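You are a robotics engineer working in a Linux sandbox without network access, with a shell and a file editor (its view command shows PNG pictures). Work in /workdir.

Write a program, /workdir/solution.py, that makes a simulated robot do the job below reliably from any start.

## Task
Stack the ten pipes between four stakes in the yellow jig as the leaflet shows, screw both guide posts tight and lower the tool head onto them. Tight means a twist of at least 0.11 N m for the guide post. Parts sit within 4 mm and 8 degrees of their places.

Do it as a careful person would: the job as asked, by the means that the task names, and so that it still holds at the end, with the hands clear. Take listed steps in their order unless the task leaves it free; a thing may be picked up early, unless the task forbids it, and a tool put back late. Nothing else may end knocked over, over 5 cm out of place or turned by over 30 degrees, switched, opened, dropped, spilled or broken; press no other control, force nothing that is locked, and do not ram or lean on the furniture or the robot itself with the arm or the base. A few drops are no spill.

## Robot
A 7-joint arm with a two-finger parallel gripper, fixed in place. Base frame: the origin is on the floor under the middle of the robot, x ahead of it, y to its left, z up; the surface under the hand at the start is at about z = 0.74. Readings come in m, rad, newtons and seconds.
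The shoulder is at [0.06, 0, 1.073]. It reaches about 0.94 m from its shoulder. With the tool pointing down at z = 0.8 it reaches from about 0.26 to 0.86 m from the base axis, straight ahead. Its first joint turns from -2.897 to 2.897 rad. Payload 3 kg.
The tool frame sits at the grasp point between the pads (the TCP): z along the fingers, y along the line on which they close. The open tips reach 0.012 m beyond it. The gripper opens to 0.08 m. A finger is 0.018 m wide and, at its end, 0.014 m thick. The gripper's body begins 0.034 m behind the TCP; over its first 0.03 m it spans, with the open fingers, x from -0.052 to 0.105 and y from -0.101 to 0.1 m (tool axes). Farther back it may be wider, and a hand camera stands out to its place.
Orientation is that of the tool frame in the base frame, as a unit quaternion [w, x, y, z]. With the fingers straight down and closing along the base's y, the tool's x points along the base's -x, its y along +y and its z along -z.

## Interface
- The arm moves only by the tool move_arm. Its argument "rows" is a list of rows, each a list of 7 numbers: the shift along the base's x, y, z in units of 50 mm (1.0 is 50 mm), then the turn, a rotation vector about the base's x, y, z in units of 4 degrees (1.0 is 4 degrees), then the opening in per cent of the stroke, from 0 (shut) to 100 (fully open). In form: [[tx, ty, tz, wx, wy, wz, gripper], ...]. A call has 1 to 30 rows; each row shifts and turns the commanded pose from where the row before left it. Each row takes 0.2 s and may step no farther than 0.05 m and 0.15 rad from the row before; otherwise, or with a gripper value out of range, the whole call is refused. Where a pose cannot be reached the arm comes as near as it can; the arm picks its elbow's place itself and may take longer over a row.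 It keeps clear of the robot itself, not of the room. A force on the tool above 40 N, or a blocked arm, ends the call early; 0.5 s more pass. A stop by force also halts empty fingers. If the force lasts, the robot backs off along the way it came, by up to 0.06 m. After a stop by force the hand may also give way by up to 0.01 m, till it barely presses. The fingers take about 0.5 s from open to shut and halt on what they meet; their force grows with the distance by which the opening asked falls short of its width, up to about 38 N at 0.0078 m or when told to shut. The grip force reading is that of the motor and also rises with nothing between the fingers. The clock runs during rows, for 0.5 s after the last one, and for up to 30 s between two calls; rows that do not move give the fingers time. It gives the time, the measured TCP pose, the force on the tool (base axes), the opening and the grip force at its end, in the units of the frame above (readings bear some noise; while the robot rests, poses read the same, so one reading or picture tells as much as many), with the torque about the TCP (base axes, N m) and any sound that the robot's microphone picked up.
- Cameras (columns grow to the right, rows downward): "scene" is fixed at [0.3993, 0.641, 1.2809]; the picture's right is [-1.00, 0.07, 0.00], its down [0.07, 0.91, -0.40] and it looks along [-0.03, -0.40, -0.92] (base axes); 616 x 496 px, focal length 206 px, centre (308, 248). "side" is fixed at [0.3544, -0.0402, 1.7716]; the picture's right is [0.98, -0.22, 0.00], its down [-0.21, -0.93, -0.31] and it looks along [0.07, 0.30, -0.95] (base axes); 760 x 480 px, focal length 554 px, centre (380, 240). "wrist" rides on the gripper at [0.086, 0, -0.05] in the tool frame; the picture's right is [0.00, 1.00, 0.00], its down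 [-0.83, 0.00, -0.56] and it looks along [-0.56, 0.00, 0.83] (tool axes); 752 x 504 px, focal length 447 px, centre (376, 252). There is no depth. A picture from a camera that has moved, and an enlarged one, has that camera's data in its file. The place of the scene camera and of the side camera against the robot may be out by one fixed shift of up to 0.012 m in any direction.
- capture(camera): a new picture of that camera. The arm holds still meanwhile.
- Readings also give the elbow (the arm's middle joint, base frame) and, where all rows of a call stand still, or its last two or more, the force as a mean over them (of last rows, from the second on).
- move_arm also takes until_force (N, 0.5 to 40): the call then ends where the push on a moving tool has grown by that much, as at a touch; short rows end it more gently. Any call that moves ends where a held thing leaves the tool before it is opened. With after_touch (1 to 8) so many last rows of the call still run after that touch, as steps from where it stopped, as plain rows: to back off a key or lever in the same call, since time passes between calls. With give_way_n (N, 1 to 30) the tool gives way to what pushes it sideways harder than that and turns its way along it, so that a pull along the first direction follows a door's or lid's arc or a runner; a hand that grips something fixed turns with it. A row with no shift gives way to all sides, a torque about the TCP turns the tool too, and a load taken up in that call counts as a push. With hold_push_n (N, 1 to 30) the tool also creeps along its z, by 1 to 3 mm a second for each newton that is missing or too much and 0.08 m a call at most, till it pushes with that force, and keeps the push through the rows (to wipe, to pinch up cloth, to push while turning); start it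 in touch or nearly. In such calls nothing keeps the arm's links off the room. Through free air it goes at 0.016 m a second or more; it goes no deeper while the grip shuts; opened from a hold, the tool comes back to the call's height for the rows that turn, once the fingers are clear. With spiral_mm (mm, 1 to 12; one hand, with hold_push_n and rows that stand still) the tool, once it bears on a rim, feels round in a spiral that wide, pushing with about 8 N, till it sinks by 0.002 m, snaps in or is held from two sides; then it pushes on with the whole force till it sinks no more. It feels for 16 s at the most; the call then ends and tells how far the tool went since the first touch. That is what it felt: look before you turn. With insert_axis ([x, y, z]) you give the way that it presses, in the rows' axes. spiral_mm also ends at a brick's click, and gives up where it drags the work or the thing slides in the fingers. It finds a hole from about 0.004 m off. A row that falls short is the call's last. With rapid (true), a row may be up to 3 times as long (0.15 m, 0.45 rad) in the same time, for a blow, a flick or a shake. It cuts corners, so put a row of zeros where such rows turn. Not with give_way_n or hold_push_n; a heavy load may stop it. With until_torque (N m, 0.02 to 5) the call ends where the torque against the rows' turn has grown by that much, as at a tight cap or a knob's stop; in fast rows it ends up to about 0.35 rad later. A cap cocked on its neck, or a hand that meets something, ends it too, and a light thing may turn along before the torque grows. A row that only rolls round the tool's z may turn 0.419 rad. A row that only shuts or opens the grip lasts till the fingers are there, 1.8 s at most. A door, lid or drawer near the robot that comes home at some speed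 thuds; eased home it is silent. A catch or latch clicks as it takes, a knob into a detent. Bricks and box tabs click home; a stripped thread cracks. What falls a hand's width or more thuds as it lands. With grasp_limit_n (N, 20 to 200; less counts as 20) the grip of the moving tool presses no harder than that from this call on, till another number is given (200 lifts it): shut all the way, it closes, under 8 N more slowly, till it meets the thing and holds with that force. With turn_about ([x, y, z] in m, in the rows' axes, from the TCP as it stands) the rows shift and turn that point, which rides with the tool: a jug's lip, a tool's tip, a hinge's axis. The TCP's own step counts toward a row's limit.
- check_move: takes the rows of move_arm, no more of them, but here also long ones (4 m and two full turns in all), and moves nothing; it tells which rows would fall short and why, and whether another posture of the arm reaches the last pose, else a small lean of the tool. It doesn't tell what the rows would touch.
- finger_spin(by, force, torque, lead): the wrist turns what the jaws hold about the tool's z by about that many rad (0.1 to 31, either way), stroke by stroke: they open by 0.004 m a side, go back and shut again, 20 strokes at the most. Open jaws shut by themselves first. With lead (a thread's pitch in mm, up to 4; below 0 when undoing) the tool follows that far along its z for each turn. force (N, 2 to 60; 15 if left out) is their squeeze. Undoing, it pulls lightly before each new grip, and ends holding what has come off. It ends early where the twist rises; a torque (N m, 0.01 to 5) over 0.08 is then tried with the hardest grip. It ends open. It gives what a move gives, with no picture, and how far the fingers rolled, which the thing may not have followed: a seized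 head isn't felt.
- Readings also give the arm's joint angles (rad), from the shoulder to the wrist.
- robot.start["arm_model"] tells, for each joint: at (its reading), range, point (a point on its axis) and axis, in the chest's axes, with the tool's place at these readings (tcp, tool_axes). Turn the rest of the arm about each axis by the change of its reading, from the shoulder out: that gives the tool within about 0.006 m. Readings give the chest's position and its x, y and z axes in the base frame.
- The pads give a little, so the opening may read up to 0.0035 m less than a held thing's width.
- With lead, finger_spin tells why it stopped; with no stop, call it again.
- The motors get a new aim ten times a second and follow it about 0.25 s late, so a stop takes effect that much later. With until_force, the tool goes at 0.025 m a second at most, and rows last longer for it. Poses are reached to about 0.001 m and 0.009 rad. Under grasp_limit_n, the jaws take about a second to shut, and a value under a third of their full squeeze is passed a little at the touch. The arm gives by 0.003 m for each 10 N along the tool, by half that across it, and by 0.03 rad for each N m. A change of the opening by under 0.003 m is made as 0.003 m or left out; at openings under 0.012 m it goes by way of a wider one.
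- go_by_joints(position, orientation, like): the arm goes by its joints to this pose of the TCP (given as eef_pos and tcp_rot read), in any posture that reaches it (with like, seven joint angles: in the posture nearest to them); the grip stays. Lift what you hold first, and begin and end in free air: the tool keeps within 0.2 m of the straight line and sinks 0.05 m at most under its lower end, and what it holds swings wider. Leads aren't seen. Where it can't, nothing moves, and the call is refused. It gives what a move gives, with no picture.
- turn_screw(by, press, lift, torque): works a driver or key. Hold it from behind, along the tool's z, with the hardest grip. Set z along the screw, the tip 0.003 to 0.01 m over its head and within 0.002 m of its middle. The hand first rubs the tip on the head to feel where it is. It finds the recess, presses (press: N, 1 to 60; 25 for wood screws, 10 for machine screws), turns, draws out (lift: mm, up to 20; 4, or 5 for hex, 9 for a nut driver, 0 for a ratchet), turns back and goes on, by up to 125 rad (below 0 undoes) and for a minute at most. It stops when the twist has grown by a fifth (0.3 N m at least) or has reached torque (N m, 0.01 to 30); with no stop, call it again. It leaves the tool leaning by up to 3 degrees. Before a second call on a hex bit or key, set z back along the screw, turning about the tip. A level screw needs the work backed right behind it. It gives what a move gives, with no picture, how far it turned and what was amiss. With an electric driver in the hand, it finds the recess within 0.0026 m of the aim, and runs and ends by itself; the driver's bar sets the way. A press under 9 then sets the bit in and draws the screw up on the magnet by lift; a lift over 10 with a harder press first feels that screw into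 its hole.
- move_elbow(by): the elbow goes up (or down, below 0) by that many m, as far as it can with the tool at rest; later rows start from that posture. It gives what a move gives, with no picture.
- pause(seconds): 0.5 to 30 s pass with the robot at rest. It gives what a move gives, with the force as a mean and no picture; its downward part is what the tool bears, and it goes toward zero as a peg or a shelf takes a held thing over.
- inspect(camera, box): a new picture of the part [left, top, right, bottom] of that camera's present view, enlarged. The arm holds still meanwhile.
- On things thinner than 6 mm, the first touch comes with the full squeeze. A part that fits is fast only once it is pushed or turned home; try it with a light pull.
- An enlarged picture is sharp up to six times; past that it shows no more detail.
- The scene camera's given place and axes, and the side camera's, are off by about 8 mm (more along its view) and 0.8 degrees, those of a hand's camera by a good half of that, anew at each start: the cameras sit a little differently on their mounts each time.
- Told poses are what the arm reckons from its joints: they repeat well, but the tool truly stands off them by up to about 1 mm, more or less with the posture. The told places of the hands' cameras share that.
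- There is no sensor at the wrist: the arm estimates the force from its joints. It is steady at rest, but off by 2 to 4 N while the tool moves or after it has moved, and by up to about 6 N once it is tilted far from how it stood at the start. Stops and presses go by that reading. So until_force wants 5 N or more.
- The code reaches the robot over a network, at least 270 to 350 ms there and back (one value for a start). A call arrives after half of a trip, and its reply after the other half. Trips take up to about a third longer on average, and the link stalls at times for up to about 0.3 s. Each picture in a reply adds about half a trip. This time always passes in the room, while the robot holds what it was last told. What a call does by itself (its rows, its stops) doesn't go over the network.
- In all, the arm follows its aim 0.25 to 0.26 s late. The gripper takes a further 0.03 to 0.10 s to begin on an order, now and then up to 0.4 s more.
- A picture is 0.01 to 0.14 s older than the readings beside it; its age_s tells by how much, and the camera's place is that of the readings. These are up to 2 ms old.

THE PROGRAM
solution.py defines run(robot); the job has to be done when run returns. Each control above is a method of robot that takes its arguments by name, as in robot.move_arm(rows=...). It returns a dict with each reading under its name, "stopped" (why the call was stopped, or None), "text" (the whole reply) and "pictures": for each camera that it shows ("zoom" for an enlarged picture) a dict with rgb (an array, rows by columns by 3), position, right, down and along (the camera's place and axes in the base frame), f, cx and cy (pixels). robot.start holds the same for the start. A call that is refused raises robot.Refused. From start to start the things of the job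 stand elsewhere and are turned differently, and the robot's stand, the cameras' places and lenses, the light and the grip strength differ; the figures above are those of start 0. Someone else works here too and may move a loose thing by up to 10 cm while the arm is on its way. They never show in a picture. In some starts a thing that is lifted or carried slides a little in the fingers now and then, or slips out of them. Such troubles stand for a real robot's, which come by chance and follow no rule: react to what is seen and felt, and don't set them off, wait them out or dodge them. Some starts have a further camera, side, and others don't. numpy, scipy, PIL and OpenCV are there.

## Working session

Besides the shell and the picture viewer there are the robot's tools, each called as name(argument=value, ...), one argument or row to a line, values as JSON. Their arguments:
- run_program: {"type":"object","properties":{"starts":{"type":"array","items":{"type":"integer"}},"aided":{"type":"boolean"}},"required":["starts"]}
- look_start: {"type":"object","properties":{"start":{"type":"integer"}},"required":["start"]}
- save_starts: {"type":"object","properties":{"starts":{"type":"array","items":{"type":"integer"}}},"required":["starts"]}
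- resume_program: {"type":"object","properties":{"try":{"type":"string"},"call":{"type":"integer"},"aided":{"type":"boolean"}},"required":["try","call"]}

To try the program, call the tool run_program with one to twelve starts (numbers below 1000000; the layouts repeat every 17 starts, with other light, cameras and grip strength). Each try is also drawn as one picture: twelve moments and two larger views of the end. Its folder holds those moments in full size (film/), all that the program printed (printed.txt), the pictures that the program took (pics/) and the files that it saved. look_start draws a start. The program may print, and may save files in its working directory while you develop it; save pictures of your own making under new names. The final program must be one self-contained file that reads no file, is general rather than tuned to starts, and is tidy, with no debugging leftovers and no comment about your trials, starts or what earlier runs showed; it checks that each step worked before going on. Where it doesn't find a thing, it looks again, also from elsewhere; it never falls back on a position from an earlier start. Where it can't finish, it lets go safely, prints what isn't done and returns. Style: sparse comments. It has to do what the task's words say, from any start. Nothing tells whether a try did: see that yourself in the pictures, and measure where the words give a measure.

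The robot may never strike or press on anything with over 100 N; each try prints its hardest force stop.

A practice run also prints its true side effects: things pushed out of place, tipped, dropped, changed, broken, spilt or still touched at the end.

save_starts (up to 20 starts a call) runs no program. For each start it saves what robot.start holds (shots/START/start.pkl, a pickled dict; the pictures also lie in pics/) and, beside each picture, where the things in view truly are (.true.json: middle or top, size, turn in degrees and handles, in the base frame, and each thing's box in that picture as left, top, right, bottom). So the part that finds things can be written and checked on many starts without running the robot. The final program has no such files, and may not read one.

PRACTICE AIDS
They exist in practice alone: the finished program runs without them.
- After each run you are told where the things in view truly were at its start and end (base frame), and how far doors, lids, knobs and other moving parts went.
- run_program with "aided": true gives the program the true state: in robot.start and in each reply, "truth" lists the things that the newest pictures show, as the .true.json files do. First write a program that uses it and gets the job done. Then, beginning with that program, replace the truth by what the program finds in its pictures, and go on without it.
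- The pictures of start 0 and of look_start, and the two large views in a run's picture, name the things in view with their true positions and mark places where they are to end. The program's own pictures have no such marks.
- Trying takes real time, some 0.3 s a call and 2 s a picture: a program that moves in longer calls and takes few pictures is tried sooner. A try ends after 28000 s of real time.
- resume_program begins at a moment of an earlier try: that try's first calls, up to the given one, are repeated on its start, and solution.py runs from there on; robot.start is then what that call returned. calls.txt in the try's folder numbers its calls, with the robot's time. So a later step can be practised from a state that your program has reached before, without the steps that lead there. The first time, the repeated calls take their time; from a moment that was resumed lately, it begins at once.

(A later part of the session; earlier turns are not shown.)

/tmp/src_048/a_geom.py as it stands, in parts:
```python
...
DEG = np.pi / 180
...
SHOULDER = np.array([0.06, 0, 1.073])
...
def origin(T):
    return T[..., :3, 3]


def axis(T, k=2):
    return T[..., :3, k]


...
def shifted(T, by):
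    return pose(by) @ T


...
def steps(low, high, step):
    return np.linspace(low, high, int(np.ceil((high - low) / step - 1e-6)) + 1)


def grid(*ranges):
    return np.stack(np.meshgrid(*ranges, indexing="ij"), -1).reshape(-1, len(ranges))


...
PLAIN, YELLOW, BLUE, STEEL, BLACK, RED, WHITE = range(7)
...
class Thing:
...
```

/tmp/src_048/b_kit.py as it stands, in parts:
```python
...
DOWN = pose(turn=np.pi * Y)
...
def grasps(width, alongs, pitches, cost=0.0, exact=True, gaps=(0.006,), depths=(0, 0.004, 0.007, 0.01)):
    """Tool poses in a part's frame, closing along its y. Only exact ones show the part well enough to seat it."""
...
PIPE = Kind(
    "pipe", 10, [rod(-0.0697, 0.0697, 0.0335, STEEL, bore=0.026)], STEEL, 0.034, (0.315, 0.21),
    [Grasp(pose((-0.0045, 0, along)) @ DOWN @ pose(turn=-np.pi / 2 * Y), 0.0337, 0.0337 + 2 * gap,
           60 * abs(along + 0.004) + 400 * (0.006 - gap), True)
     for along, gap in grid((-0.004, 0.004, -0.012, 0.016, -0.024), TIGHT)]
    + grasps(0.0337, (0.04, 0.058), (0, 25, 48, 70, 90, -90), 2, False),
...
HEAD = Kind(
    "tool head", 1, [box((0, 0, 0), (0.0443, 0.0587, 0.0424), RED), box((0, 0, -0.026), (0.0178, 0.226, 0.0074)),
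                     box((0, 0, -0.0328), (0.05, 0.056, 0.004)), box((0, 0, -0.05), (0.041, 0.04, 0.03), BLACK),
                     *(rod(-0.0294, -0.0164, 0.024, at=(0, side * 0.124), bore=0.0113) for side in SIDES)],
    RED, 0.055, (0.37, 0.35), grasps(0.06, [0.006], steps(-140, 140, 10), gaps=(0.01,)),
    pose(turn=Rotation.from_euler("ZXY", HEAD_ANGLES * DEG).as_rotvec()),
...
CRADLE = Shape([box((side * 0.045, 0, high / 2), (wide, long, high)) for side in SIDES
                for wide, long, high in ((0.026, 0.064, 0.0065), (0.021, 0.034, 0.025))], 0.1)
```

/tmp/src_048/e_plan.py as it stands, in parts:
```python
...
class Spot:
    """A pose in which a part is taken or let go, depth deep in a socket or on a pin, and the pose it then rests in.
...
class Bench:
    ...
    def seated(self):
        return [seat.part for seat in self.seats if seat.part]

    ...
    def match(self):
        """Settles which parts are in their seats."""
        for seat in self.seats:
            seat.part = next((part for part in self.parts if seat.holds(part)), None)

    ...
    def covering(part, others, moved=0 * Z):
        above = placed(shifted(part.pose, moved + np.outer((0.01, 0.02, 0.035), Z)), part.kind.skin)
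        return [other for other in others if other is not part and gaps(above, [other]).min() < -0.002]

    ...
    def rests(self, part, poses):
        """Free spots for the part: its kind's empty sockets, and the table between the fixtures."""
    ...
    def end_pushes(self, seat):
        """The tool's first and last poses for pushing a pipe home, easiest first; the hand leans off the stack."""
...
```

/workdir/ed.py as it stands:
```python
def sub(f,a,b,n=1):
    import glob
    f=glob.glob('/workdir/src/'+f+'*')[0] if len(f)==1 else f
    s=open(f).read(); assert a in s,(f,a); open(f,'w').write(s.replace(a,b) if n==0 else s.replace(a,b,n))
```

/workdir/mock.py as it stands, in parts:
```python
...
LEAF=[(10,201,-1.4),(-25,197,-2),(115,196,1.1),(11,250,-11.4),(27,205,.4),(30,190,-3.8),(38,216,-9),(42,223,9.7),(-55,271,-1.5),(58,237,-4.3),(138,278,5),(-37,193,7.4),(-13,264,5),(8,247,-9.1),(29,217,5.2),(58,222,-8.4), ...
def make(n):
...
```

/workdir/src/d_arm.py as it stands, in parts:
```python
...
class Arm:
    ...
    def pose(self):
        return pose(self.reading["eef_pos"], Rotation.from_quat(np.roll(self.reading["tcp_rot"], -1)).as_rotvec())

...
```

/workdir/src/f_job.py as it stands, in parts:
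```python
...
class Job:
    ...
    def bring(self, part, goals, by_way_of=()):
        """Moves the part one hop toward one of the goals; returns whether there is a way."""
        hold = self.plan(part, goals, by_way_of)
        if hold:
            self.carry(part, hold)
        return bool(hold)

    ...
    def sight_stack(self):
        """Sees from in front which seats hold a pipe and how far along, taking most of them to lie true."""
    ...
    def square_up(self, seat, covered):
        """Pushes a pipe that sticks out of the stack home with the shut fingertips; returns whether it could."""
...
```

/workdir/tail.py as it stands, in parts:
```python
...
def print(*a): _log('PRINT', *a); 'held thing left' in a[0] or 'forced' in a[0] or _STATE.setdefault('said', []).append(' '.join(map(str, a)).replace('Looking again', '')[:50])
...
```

View /workdir/v/a.png

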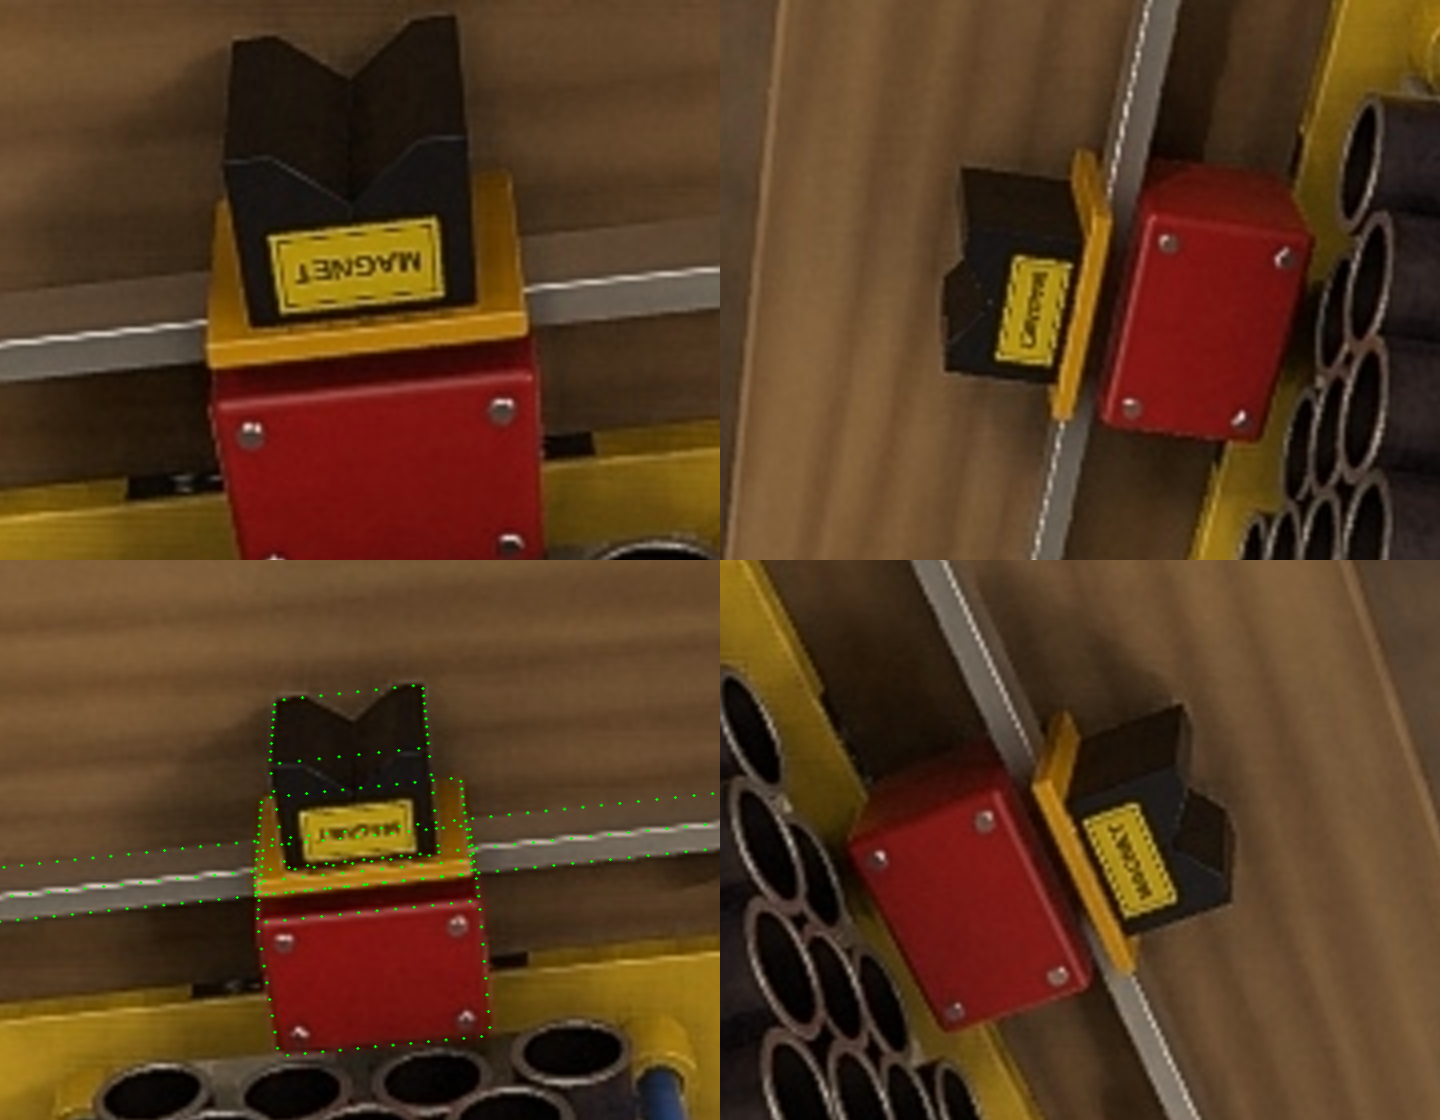

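```bash
cd /workdir && cat holders.py; cat > /tmp/e2.py <<'E'
from ed import sub
sub('b', '''    RED, 0.055, (0.37, 0.35), grasps(0.06, [0.006], steps(-140, 140, 10), gaps=(0.01,)),
''', '''    RED, 0.055, (0.37, 0.35),
    grasps(0.06, [0.006], steps(-140, 140, 10), gaps=(0.01,))
    + grasps(0.04, [-0.051], [*steps(90, 180, 10), *steps(-170, -90, 10)], 1.5, False, (0.008,)),
''')
E
PYTHONPATH=/workdir python /tmp/e2.py; cat > t_back.py <<'E'
from mock import *
import mock
def rim(leans): return np.array([pose(turn=lean * Y) @ pose((0.0095, 0, 0.012), spin * Z) @ DOWN for lean, spin in grid(leans, (0, 180)) * DEG] + list(AT0[-2:]))
AT0=mock.AT_RIM
print(len(HEAD.grasps))
for n in range(17):
    job=make(n); b=job.bench; out=[]
    for s in b.seats[:16]:
        p=[p for p in b.parts if p.kind is s.kind and p not in b.seated()][0]; p.pose=s.rest; b.match()
    seats=b.seats[4:14]
    for leans,top in (((0,21,27,34,42),1),(steps(0,42,3),1),(steps(0,42,3),0)):
        mock.AT_RIM=rim(leans); keep=seats[-1].part
        if not top: seats[-1].part=None
        o=''
        for s in seats[:9]:
            s.part.pose=shifted(s.rest,0.0045*axis(b.frame,1)); o+='x' if next(b.end_pushes(s),None) is not None else '.'; s.part.pose=s.rest
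        seats[-1].part=keep; out.append(o[:4]+' '+o[4:7]+' '+o[7:])
    print(n,'r %.3f'%np.linalg.norm(origin(b.frame)[:2]-SHOULDER[:2]),LEAF[n][1],' | '.join(out))
E
timeout 500 python t_back.py
```

```text
# for resumed tries: the racks at their usual places
def _holders(self):
    self.laid_out = []
    for u in (-.2624, .2624):
        for k in range(-2, 3): self.fixtures.append(Thing(CRADLE, self.frame @ pose((u, k * .064, 0))))
    for v in (-.0825, -.0275, .0275, .0825):
        self.fixtures.append(Thing(SOCKET, self.frame @ pose((-.4, v, 0)))); self.homes.append(Spot(STAKE, pose(self.point(-.4, v, .0425)), depth=.018))
    for v in (-.045, .045):
        self.fixtures.append(Thing(SOCKET, self.frame @ pose((.4, v, 0)))); self.homes.append(Spot(POST, pose(self.point(.4, v, .1425)), depth=.0105))
Bench.note_holders = _holders
37
0 r 0.527 201 x..x xxx xx | x..x xxx xx | xxxx xxx xx
1 r 0.626 197 x..x xxx xx | x..x xxx xx | xxxx xxx xx
2 r 0.524 196 x..x xxx xx | x..x xxx xx | xxxx xxx xx
3 r 0.626 250 x..x xxx xx | x..x xxx xx | xxxx xxx xx
4 r 0.577 205 x..x xxx xx | x.xx xxx xx | xxxx xxx xx
5 r 0.623 190 x..x xxx xx | x..x xxx xx | xxxx xxx xx
6 r 0.573 216 x..x xxx xx | xxxx xxx xx | xxxx xxx xx
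7 r 0.623 223 x..x xxx xx | x..x xxx xx | xxxx xxx xx
8 r 0.573 271 x..x xxx xx | xxxx xxx xx | xxxx xxx xx
9 r 0.626 237 x..x xxx xx | x..x xxx xx | xxxx xxx xx
10 r 0.578 278 x..x xxx xx | xx.x xxx xx | xxxx xxx xx
11 r 0.623 193 x..x xxx xx | x..x xxx xx | xxxx xxx xx
12 r 0.676 264 .... x.x xx | .... x.x xx | .... xxx xx
13 r 0.623 247 x..x xxx xx | x..x xxx xx | xxxx xxx xx
14 r 0.626 217 x..x xxx xx | x..x xxx xx | xxxx xxx xx
15 r 0.573 222 x..x xxx xx | xxxx xxx xx | xxxx xxx xx
16 r 0.573 244 x..x xxx xx | xxxx xxx xx | xxxx xxx xx
```

```bash
cd /workdir && cat > /tmp/e3.py <<'E'
from ed import sub
sub('e', 'grid((0, 21, 27, 34, 42), (0, 180))', 'grid(steps(0, 42, 7), (0, 180))')
sub('e', '''    def end_pushes(self, seat):
        """The tool's first and last poses for pushing a pipe home, easiest first; the hand leans off the stack."""
''', '''    def end_pushes(self, seat, *emptied):
        """The tool's first and last poses for pushing a pipe home, easiest first; the hand leans off the stack."""
''')
sub('e', '''        others = [self.jig, self.backdrop, *(other.body for other in self.seats if other.part and other is not seat)]
''', '''        others = [self.jig, self.backdrop, *(s.body for s in self.seats if s.part and s not in (seat, *emptied))]
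''')
sub('e', '''                self.fixtures.append(Thing(CRADLE, under))
''', '''                self.fixtures.append(Thing(CRADLE, under))
                self.homes.append(Spot(PIPE, part.pose))
''')
sub('e', '''"""Free spots for the part: its kind's empty sockets, and the table between the fixtures."""''', '''"""Free spots for the part: its kind's empty holders, and the table between the fixtures."""''')
sub('f', '''                if covered:
                    self.sight_stack()
                return True
        return False
''', '''                if covered:
                    self.sight_stack()
                return True
        return False

    def uncover(self, seat):
        """Puts the top pipe back in a rack if that lets the hand get at the end of this one."""
        bench = self.bench
        top = [other for other in bench.seats if other.kind is PIPE][-1]
        return bool(top.part and not bench.covering(top.part, bench.parts) and any(bench.end_pushes(seat, top))
                    and self.bring(top.part, bench.rests(top.part, ())))
''')
sub('f', '''                    if self.square_up(seat, covered):
''', '''                    if self.square_up(seat, covered) or (covered and self.uncover(seat)):
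''')
E
PYTHONPATH=/workdir python /tmp/e3.py; sed -i 's/for leans,top in .*/for leans,top in ((steps(0,42,7),1),(steps(0,42,7),0),(steps(0,42,6),0)):/' t_back.py; timeout 500 python t_back.py
```

```text
37
0 r 0.527 201 x..x xxx xx | xxxx xxx xx | xxxx xxx xx
1 r 0.626 197 x..x xxx xx | xxxx xxx xx | xxxx xxx xx
2 r 0.524 196 x..x xxx xx | xxxx xxx xx | xxxx xxx xx
3 r 0.626 250 x..x xxx xx | xxxx xxx xx | xxxx xxx xx
4 r 0.577 205 x..x xxx xx | xxxx xxx xx | xxxx xxx xx
5 r 0.623 190 x..x xxx xx | xxxx xxx xx | xxxx xxx xx
6 r 0.573 216 x..x xxx xx | xxxx xxx xx | xxxx xxx xx
7 r 0.623 223 x..x xxx xx | xxxx xxx xx | xxxx xxx xx
8 r 0.573 271 x..x xxx xx | xxxx xxx xx | xxxx xxx xx
9 r 0.626 237 x..x xxx xx | xxxx xxx xx | xxxx xxx xx
10 r 0.578 278 x..x xxx xx | xxxx xxx xx | xxxx xxx xx
11 r 0.623 193 x..x xxx xx | xxxx xxx xx | xxxx xxx xx
12 r 0.676 264 .... x.x xx | .... xxx xx | .... xxx xx
13 r 0.623 247 x..x xxx xx | xxxx xxx xx | xxxx xxx xx
14 r 0.626 217 x..x xxx xx | xxxx xxx xx | xxxx xxx xx
15 r 0.573 222 x..x xxx xx | xxxx xxx xx | xxxx xxx xx
16 r 0.573 244 x..x xxx xx | xxxx xxx xx | xxxx xxx xx
```

```bash
cd /workdir && wc -l src/*.py && awk 'length>120' src/*.py | head; ls; diff -rq src /tmp/src_048
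```

```text
  192 src/a_geom.py
  136 src/b_kit.py
  328 src/c_vision.py
  167 src/d_arm.py
  308 src/e_plan.py
  503 src/f_job.py
 1634 total
build.py
cal.pkl
cal003.npy
colstat.py
data.py
dev.py
dimfit.py
drops.py
dump.py
ed.py
exp2.py
exp3.py
exp_full.py
exp_ins.py
exp_swing.py
exp_tip.py
exp_tq.py
holders.py
lib0.py
lib1.py
m1.py
m2.py
m3.py
m4.py
meas.py
mock.py
offs.py
par.sh
pics
rep.py
runs
sheet.py
shots
show.py
solution.py
src
start0
t1.py
t2.py
t3.py
t_all.py
t_back.py
t_bias.py
t_cal.py
t_case.py
t_case2.py
t_chain.py
t_col.py
t_conf.py
t_confirm.py
t_cover.py
t_dims.py
t_ends.py
t_fits.py
t_hand.py
t_head.py
t_held.py
t_inhand.py
t_leaf.py
t_leaf2.py
t_leaf3.py
t_lost.py
t_map.py
t_mask.py
t_mouth.py
t_one.py
t_p.py
t_piv.py
t_plan.py
t_push.py
t_push2.py
t_search.py
t_seats.py
t_st.py
t_tint.py
t_top.py
t_true.py
t_wall.py
t_wb.py
t_width.py
t_z.py
tail.py
v
Files src/b_kit.py and /tmp/src_048/b_kit.py differ
Files src/d_arm.py and /tmp/src_048/d_arm.py differ
Files src/e_plan.py and /tmp/src_048/e_plan.py differ
Files src/f_job.py and /tmp/src_048/f_job.py differ
```

```bash
cd /workdir && cat src/a_geom.py src/b_kit.py
```

```text
"""Builds the pipe stack in the yellow jig: stakes, pipes 4-3-2-1, guide posts, tool head."""
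import re
from collections import Counter, namedtuple
from contextlib import suppress
from functools import lru_cache
from itertools import product

import cv2
import numpy as np
from scipy.sparse.csgraph import dijkstra
from scipy.spatial.transform import Rotation

X, Y, Z = np.eye(3)
DEG = np.pi / 180
TABLE = 0.74
SHOULDER = np.array([0.06, 0, 1.073])


class Trouble(Exception):
    """The job can't be finished."""


class Upset(Exception):
    """A step went wrong; the bench has to be looked over before going on."""


# ---------------------------------------------------------------- geometry

def unit(v):
    return v / np.maximum(np.linalg.norm(v, axis=-1, keepdims=True), 1e-9)


def dot(a, b):
    return np.einsum("...i,...i", a, b)


def angle(a, b):
    return np.arccos(np.clip(dot(unit(a), unit(b)), -1, 1))


def pose(shift=(0, 0, 0), turn=(0, 0, 0)):
    """4x4 poses from shifts and rotation vectors, one or many."""
    shift, turn = np.broadcast_arrays(np.asarray(shift, float), np.asarray(turn, float))
    T = np.zeros(shift.shape[:-1] + (4, 4))
    T[..., :3, :3] = Rotation.from_rotvec(turn.reshape(-1, 3).copy()).as_matrix().reshape(shift.shape + (3,))
    T[..., :3, 3], T[..., 3, 3] = shift, 1
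    return T


def origin(T):
    return T[..., :3, 3]


def axis(T, k=2):
    return T[..., :3, k]


def rotated(T, v):
    return v @ np.swapaxes(T[..., :3, :3], -1, -2)


def placed(T, points):
    return rotated(T, points) + (origin(T)[..., None, :] if T.ndim > 2 else origin(T))


def shifted(T, by):
    return pose(by) @ T


def turned(T, by, about=None):
    about = origin(T) if about is None else about
    return pose(about, by) @ pose(-about) @ T


def swing(a, b):
    """The shortest rotation vector that takes direction a to b."""
    return unit(np.cross(a, b) + 1e-7 * X) * angle(a, b)[..., None]


def turn_between(A, B):
    return Rotation.from_matrix(B[:3, :3] @ A[:3, :3].T).as_rotvec()


def steps(low, high, step):
    return np.linspace(low, high, int(np.ceil((high - low) / step - 1e-6)) + 1)


def grid(*ranges):
    return np.stack(np.meshgrid(*ranges, indexing="ij"), -1).reshape(-1, len(ranges))


# ---------------------------------------------------------------- shapes

PLAIN, YELLOW, BLUE, STEEL, BLACK, RED, WHITE = range(7)
Solid = namedtuple("Solid", "centre half radius tint bore drawn")


def box(centre, size, tint=PLAIN, drawn=True):
    return Solid(np.array(centre, float), np.array(size) / 2, 0, tint, 0, drawn)


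def rod(low, high, width, tint=PLAIN, at=(0, 0), bore=0, drawn=True):
    half = np.array([width, width, high - low]) / 2
    return Solid(np.array([*at, (low + high) / 2]), half, width / 2, tint, bore / 2, drawn)


def edge_samples(solid, spacing):
    """Rows of point, tangent, the two faces' normals, outline radius and tint."""
    def along(half):
        count = max(2, round(2 * half / spacing))
        return (2 * (np.arange(count) + 0.5) / count - 1) * half

    def row(point, tangent, first, second, radius=0):
        return [*(solid.centre + point), *tangent, *first, *second, radius, solid.tint]

    half, rows = solid.half, []
    if solid.radius:
        rows += [row(z * Z, side * Z, 0 * Z, 0 * Z, solid.radius) for side in (1, -1) for z in along(half[2])]
        for a in np.arange(20) * np.pi / 10:
            out = np.cos(a) * X + np.sin(a) * Y
            for cap in (Z, -Z):
                rows.append(row(solid.radius * out + half * cap, np.cross(Z, out), cap, out))
                if solid.bore:
                    rows.append(row(solid.bore * out + half * cap, np.cross(Z, out), cap, cap))
    else:
        for run, first, second in ((X, Y, Z), (Y, Z, X), (Z, X, Y)):
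            for a, b in grid((1, -1), (1, -1)):
                corner = half * (a * first + b * second)
                rows += [row(corner + s * run, run, a * first, b * second) for s in along(half @ run)]
    return rows


class Shape:
    """A rigid thing made of boxes and of rods along its z."""

    def __init__(self, solids, spacing=0.005):
        self.solids = solids
        self.centres = np.array([s.centre for s in solids])
        self.halves = np.array([s.half for s in solids])
        self.radii = np.array([s.radius for s in solids])
        self.low, self.high = (self.centres - self.halves).min(0), (self.centres + self.halves).max(0)
        rows = np.array([r for s in solids if s.drawn for r in edge_samples(s, spacing)]).reshape(-1, 14)
        lifted = rows[:, :3] + rows[:, 12:13] * Y + 2e-4 * (rows[:, 6:9] + rows[:, 9:12])
        self.edges = rows[self.distance(lifted) > -1e-4]

    def distance(self, points):
        q = abs(points[..., None, :] - self.centres) - self.halves
        a, b, up = q[..., 0] + self.radii, q[..., 1] + self.radii, q[..., 2]
        side = np.hypot(np.maximum(a, 0), np.maximum(b, 0)) + np.minimum(np.maximum(a, b), 0) - self.radii
        return (np.hypot(np.maximum(side, 0), np.maximum(up, 0)) + np.minimum(np.maximum(side, up), 0)).min(-1)

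    def surface(self, spacing):
        """Points spread over the faces."""
        points = []
        for s in self.solids:
            block = grid(*(steps(-h, h, spacing) for h in s.half))
            block = block[(abs(block) > s.half - 1e-6).any(1)]
            if s.radius:
                block[:, :2] *= s.radius / np.maximum(np.hypot(block[:, 0], block[:, 1]), s.radius)[:, None]
            points.append(block + s.centre)
        points = np.concatenate(points)
        return points[self.distance(points) > -1e-3]

    def outline(self, T, eye, pick=slice(None)):
        """The edges at pose(s) T as an eye sees them: points, outward normals, weights, which are rims, tints."""
        rows = self.edges[pick]
        point, tangent, first, second, radius = rows[:, :3], rows[:, 3:6], rows[:, 6:9], rows[:, 9:12], rows[:, 12]
        sight = dot(np.swapaxes(T[..., :3, :3], -1, -2), (eye - origin(T))[..., None, :])[..., None, :] - point
        across = np.cross(tangent, sight)
        gap = np.maximum(np.sqrt(dot(across, across)), 0.02)
        normal = across * (np.where(dot(across, first + second) < 0, -1, 1) / gap)[..., None]
        front, back = dot(sight, first) > 0, dot(sight, second) > 0
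        weight = (front | back | (radius > 0)) * gap / np.sqrt(dot(sight, sight))
        point = point + normal * (radius * (1 + (radius / gap) ** 2 / 2))[..., None]
        return placed(T, point), rotated(T, normal), weight, (front ^ back) | (radius > 0), rows[:, 13].astype(int)


class Thing:
    def __init__(self, shape, T, kind=None):
        self.shape, self.pose, self.kind = shape, T, kind

    def reaches_into(self, low, high):
        middle = placed(self.pose, (self.shape.low + self.shape.high) / 2)
        half = abs(self.pose[:3, :3]) @ (self.shape.high - self.shape.low) / 2
        return (middle - half < high).all() and (middle + half > low).all()

    def distance(self, points, cap=0.03):
        local = placed(np.linalg.inv(self.pose), points)
        near = ((local > self.shape.low - cap) & (local < self.shape.high + cap)).all(-1)
        gap = np.full(near.shape, cap)
        gap[near] = np.minimum(self.shape.distance(local[near]), cap)
        return gap
# ---------------------------------------------------------------- the hand

DOWN = pose(turn=np.pi * Y)
SIDES = (1, -1)
HAND_BODY = Shape([
    box((0, 0, -0.045), (0.042, 0.202, 0.022)),
    box((0, 0, -0.076), (0.064, 0.202, 0.048)),
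    box((-0.04, 0, -0.075), (0.024, 0.036, 0.05)),
    box((0.068, 0, -0.068), (0.074, 0.05, 0.054)),
    rod(-0.2, -0.1, 0.1)], 0.1).surface(0.01)
HAND_CORNERS = np.r_[grid((0.021, -0.021), (0.101, -0.101), [-0.034]), grid((0.009, -0.009), (0.022, -0.022), [0.012])]


@lru_cache(None)
def hand_points(opening):
    """Points on the hand in the tool frame, and the extra room that each of them wants."""
    fingers = Shape([box((0, side * (opening / 2 + thick / 2), z), (wide, thick, 0.024)) for side in SIDES
                     for wide, thick, z in ((0.018, 0.014, 0), (0.021, 0.026, -0.024))], 0.1).surface(0.006)
    return np.r_[fingers, HAND_BODY], np.repeat([0, 0.003], [len(fingers), len(HAND_BODY)])


def backed(T, by):
    return T @ pose(-np.multiply.outer(by, Z))


# ---------------------------------------------------------------- the kit

Grasp = namedtuple("Grasp", "pose width opening cost exact")


def grasps(width, alongs, pitches, cost=0.0, exact=True, gaps=(0.006,), depths=(0, 0.004, 0.007, 0.01)):
    """Tool poses in a part's frame, closing along its y. Only exact ones show the part well enough to seat it."""
    made = []
    for along, pitch, depth, gap in grid(alongs, np.array(pitches) * DEG, depths, gaps):
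        corner = 0.012 * abs(np.sin(pitch)) + 0.009 * abs(np.cos(pitch))
        if depth == 0 or (width < 0.04 and abs(pitch) > 40 * DEG and depth < corner - 0.0043):
            T = pose((-depth * np.sign(pitch), 0, along)) @ DOWN @ pose(turn=-pitch * Y)
            made.append(Grasp(T, width, width + 2 * gap, cost + 80 * depth + 400 * (gaps[0] - gap), exact))
    return made


def directions(step, lowest):
    """Poses whose z axes cover the sky down to that far from the zenith."""
    return pose(turn=[tilt * (np.cos(a) * X + np.sin(a) * Y) for tilt in steps(0, lowest * DEG, step * DEG)
                      for a in steps(0, 2 * np.pi, step * DEG / (np.sin(tilt) + 1e-3))[1:]])


class Kind:
    """A sort of part: how it looks, how it can lie and how it can be held.

    scores are the agreements that find such a part, and that confirm one; sag is how far it can slide in the grip."""

    def __init__(self, name, count, solids, tint, girth, scores, holds, guesses, twins, lying, slide=0.004, sag=0.0):
        self.name, self.count, self.shape, self.tint, self.girth = name, count, Shape(solids), tint, girth
        self.sure, self.likely = scores
        self.guesses, self.twins, self.lying, self.slide = guesses, twins, lying, slide
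        self.sag, self.round = sag, len(twins) > 2
        self.long_axis = 2 if self.round else 1
        self.wobble = np.array([5, 5, 0 if self.round else 5])
        self.reach = min(girth / 4, 0.006)
        self.skin = self.shape.surface(0.008)
        self.core = np.outer(np.linspace(self.shape.low[2], self.shape.high[2], 12)[1:-1], Z)
        self.grasps = [g for g in holds if self.shape.distance(
            placed(backed(g.pose, steps(0, 0.03, 0.01)), hand_points(g.opening)[0])).min() > 0.0015]


SPINS = pose(turn=np.outer(np.r_[steps(-165, 180, 15), 7, -7, 22, -22, 26, -26], DEG * Z))
EITHER_END = np.r_[SPINS, pose(turn=np.pi * X) @ SPINS]
END_TO_END = pose(turn=np.pi / 2 * Y) @ pose(turn=np.pi / 2 * Z)
TOP_DOWN, TIGHT = (0, 6, 12, 18, 25, 32), (0.006, 0.003)


def flat(height):
    return [pose(height * Z, np.pi / 2 * Y)]


STAKE = Kind(
    "stake", 4, [rod(-0.0357, 0.0357, 0.0118, BLUE), rod(-0.0375, 0.0375, 0.008, BLUE, drawn=False)],
    BLUE, 0.012, (0.29, 0.2),
    grasps(0.012, [0.0125], TOP_DOWN) + grasps(0.012, [0.0235], TOP_DOWN, 0.8)
    + grasps(0.012, (0.028, 0.02, 0.012, 0.004), (42, 48, 55), 0.5, gaps=TIGHT)
    + grasps(0.012, (0, 0.012, 0.022), (90, 70, -70, -90), 0.5, False, TIGHT)
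    + grasps(0.012, [0.03], (90, 70, -70, -90), 2.5, False, TIGHT)
    + [Grasp(pose((-depth, aside, 0)) @ END_TO_END, 0.075, 0.08, 1 + 400 * depth + 200 * abs(aside), False)
       for depth, aside in grid((0.007, 0.0088, 0.0105), (0, 0.004, -0.004, 0.007, -0.007))],
    directions(12, 90), EITHER_END, flat(0.006), slide=0.02, sag=0.027)
PIPE = Kind(
    "pipe", 10, [rod(-0.0697, 0.0697, 0.0335, STEEL, bore=0.026)], STEEL, 0.034, (0.315, 0.21),
    [Grasp(pose((-0.0045, 0, along)) @ DOWN @ pose(turn=-np.pi / 2 * Y), 0.0337, 0.0337 + 2 * gap,
           60 * abs(along + 0.004) + 400 * (0.006 - gap), True)
     for along, gap in grid((-0.004, 0.004, -0.012, 0.016, -0.024), TIGHT)]
    + grasps(0.0337, (0.04, 0.058), (0, 25, 48, 70, 90, -90), 2, False),
    directions(12, 90), EITHER_END, flat(0.017), slide=0.035)
POST = Kind(
    "guide post", 2, [rod(-0.1285, -0.1175, 0.01), rod(-0.1175, 0.0393, 0.0158), rod(-0.014, 0.014, 0.0236, BLACK),
                      rod(0.0393, 0.067, 0.01), rod(0.067, 0.0705, 0.005, drawn=False)],
    BLACK, 0.024, (0.3, 0.19),
    grasps(0.016, [0.0395], TOP_DOWN)
    + grasps(0.016, (-0.036, -0.045), (55, 60, 66, 73), 0.3, gaps=TIGHT, depths=(0, 0.005, 0.0075))
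    + grasps(0.024, [0], (55, 60, 66, 73), 1.5, gaps=TIGHT, depths=(0, 0.004, 0.007))
    + grasps(0.016, [0.036], (42, 50), 3, gaps=TIGHT)
    + grasps(0.024, [0], (90, -70, -90), 0.8, False, TIGHT)
    + grasps(0.016, (-0.03, -0.045, -0.06), (90, 72, -72, -90), 0.5, False, TIGHT),
    directions(5, 115), SPINS, flat(0.012), slide=0.008, sag=0.027)
HEAD_RESTS = [pose(height * Z, turn * DEG * Y) for height, turn in ((0.065, 0), (0.024, 90), (0.022, 180))]
HEAD_ANGLES = grid(steps(9, 180, 9), steps(-45, 45, 15), steps(30, 360, 30))
HEAD = Kind(
    "tool head", 1, [box((0, 0, 0), (0.0443, 0.0587, 0.0424), RED), box((0, 0, -0.026), (0.0178, 0.226, 0.0074)),
                     box((0, 0, -0.0328), (0.05, 0.056, 0.004)), box((0, 0, -0.05), (0.041, 0.04, 0.03), BLACK),
                     *(rod(-0.0294, -0.0164, 0.024, at=(0, side * 0.124), bore=0.0113) for side in SIDES)],
    RED, 0.055, (0.37, 0.35),
    grasps(0.06, [0.006], steps(-140, 140, 10), gaps=(0.01,))
    + grasps(0.04, [-0.051], [*steps(90, 180, 10), *steps(-170, -90, 10)], 1.5, False, (0.008,)),
    pose(turn=Rotation.from_euler("ZXY", HEAD_ANGLES * DEG).as_rotvec()),
    pose(turn=[0 * Z, np.pi * Z]), HEAD_RESTS)
KINDS = PIPE, STAKE, HEAD, POST

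# The jig's frame: x along its plate, y away from the robot, z = 0 on top of the plate.
PLATE, PITCH = 0.01, 0.0387
BENCH_TOP = (-0.62, 0.585), (-0.245, 0.32)
JIG = Shape([box((0, 0, -PLATE / 2), (0.2995, 0.1497, PLATE), YELLOW),
             *(rod(0, 0.0217, 0.03, at=(side * 0.124, 0), bore=0.01) for side in SIDES),
             *(rod(0, 0.0217, 0.024, YELLOW, at=at, bore=0.012) for at in grid((0.083, -0.083), (0.045, -0.045))),
             *(box((0, side * 0.045, 0.013), (0.14, 0.02, 0.026), drawn=False) for side in SIDES),
             *(box((x, y, 0.0158), (0.012, 0.02, 0.0316), drawn=False)
               for x, y in grid((0, PITCH, -PITCH), (0.045, -0.045)))], 0.008)
BEVEL = Shape([box((0, 0, 0.006), (0.2975, 0.1477, 0.012))], 1)
LEAFLET = Shape([box((0, 0, 0.1485), (0.42, 0.001, 0.297), WHITE)], 0.02)
LEAFLET_ROOM, BACKDROP = (Shape([box((0, 0.059, 0.15), (wide, 0.12, 0.34))], 1) for wide in (0.45, 0.8))
LEAN = pose(turn=-30 * DEG * X)
# The parts of the bench where other people's things stand.
CLUTTER = Shape([box((0, 0.56, 0.1), (1.6, 0.4, 0.2)), box((-0.55, 0.46, 0.1), (0.5, 0.4, 0.2)),
                 box((-0.8, 0, 0.1), (0.38, 0.8, 0.2))], 1)
SOCKET = Shape([box((0, 0, 0.003), (0.04, 0.065, 0.006), drawn=False), rod(0, 0.0245, 0.024)])
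CRADLE = Shape([box((side * 0.045, 0, high / 2), (wide, long, high)) for side in SIDES
                for wide, long, high in ((0.026, 0.064, 0.0065), (0.021, 0.034, 0.025))], 0.1)
```

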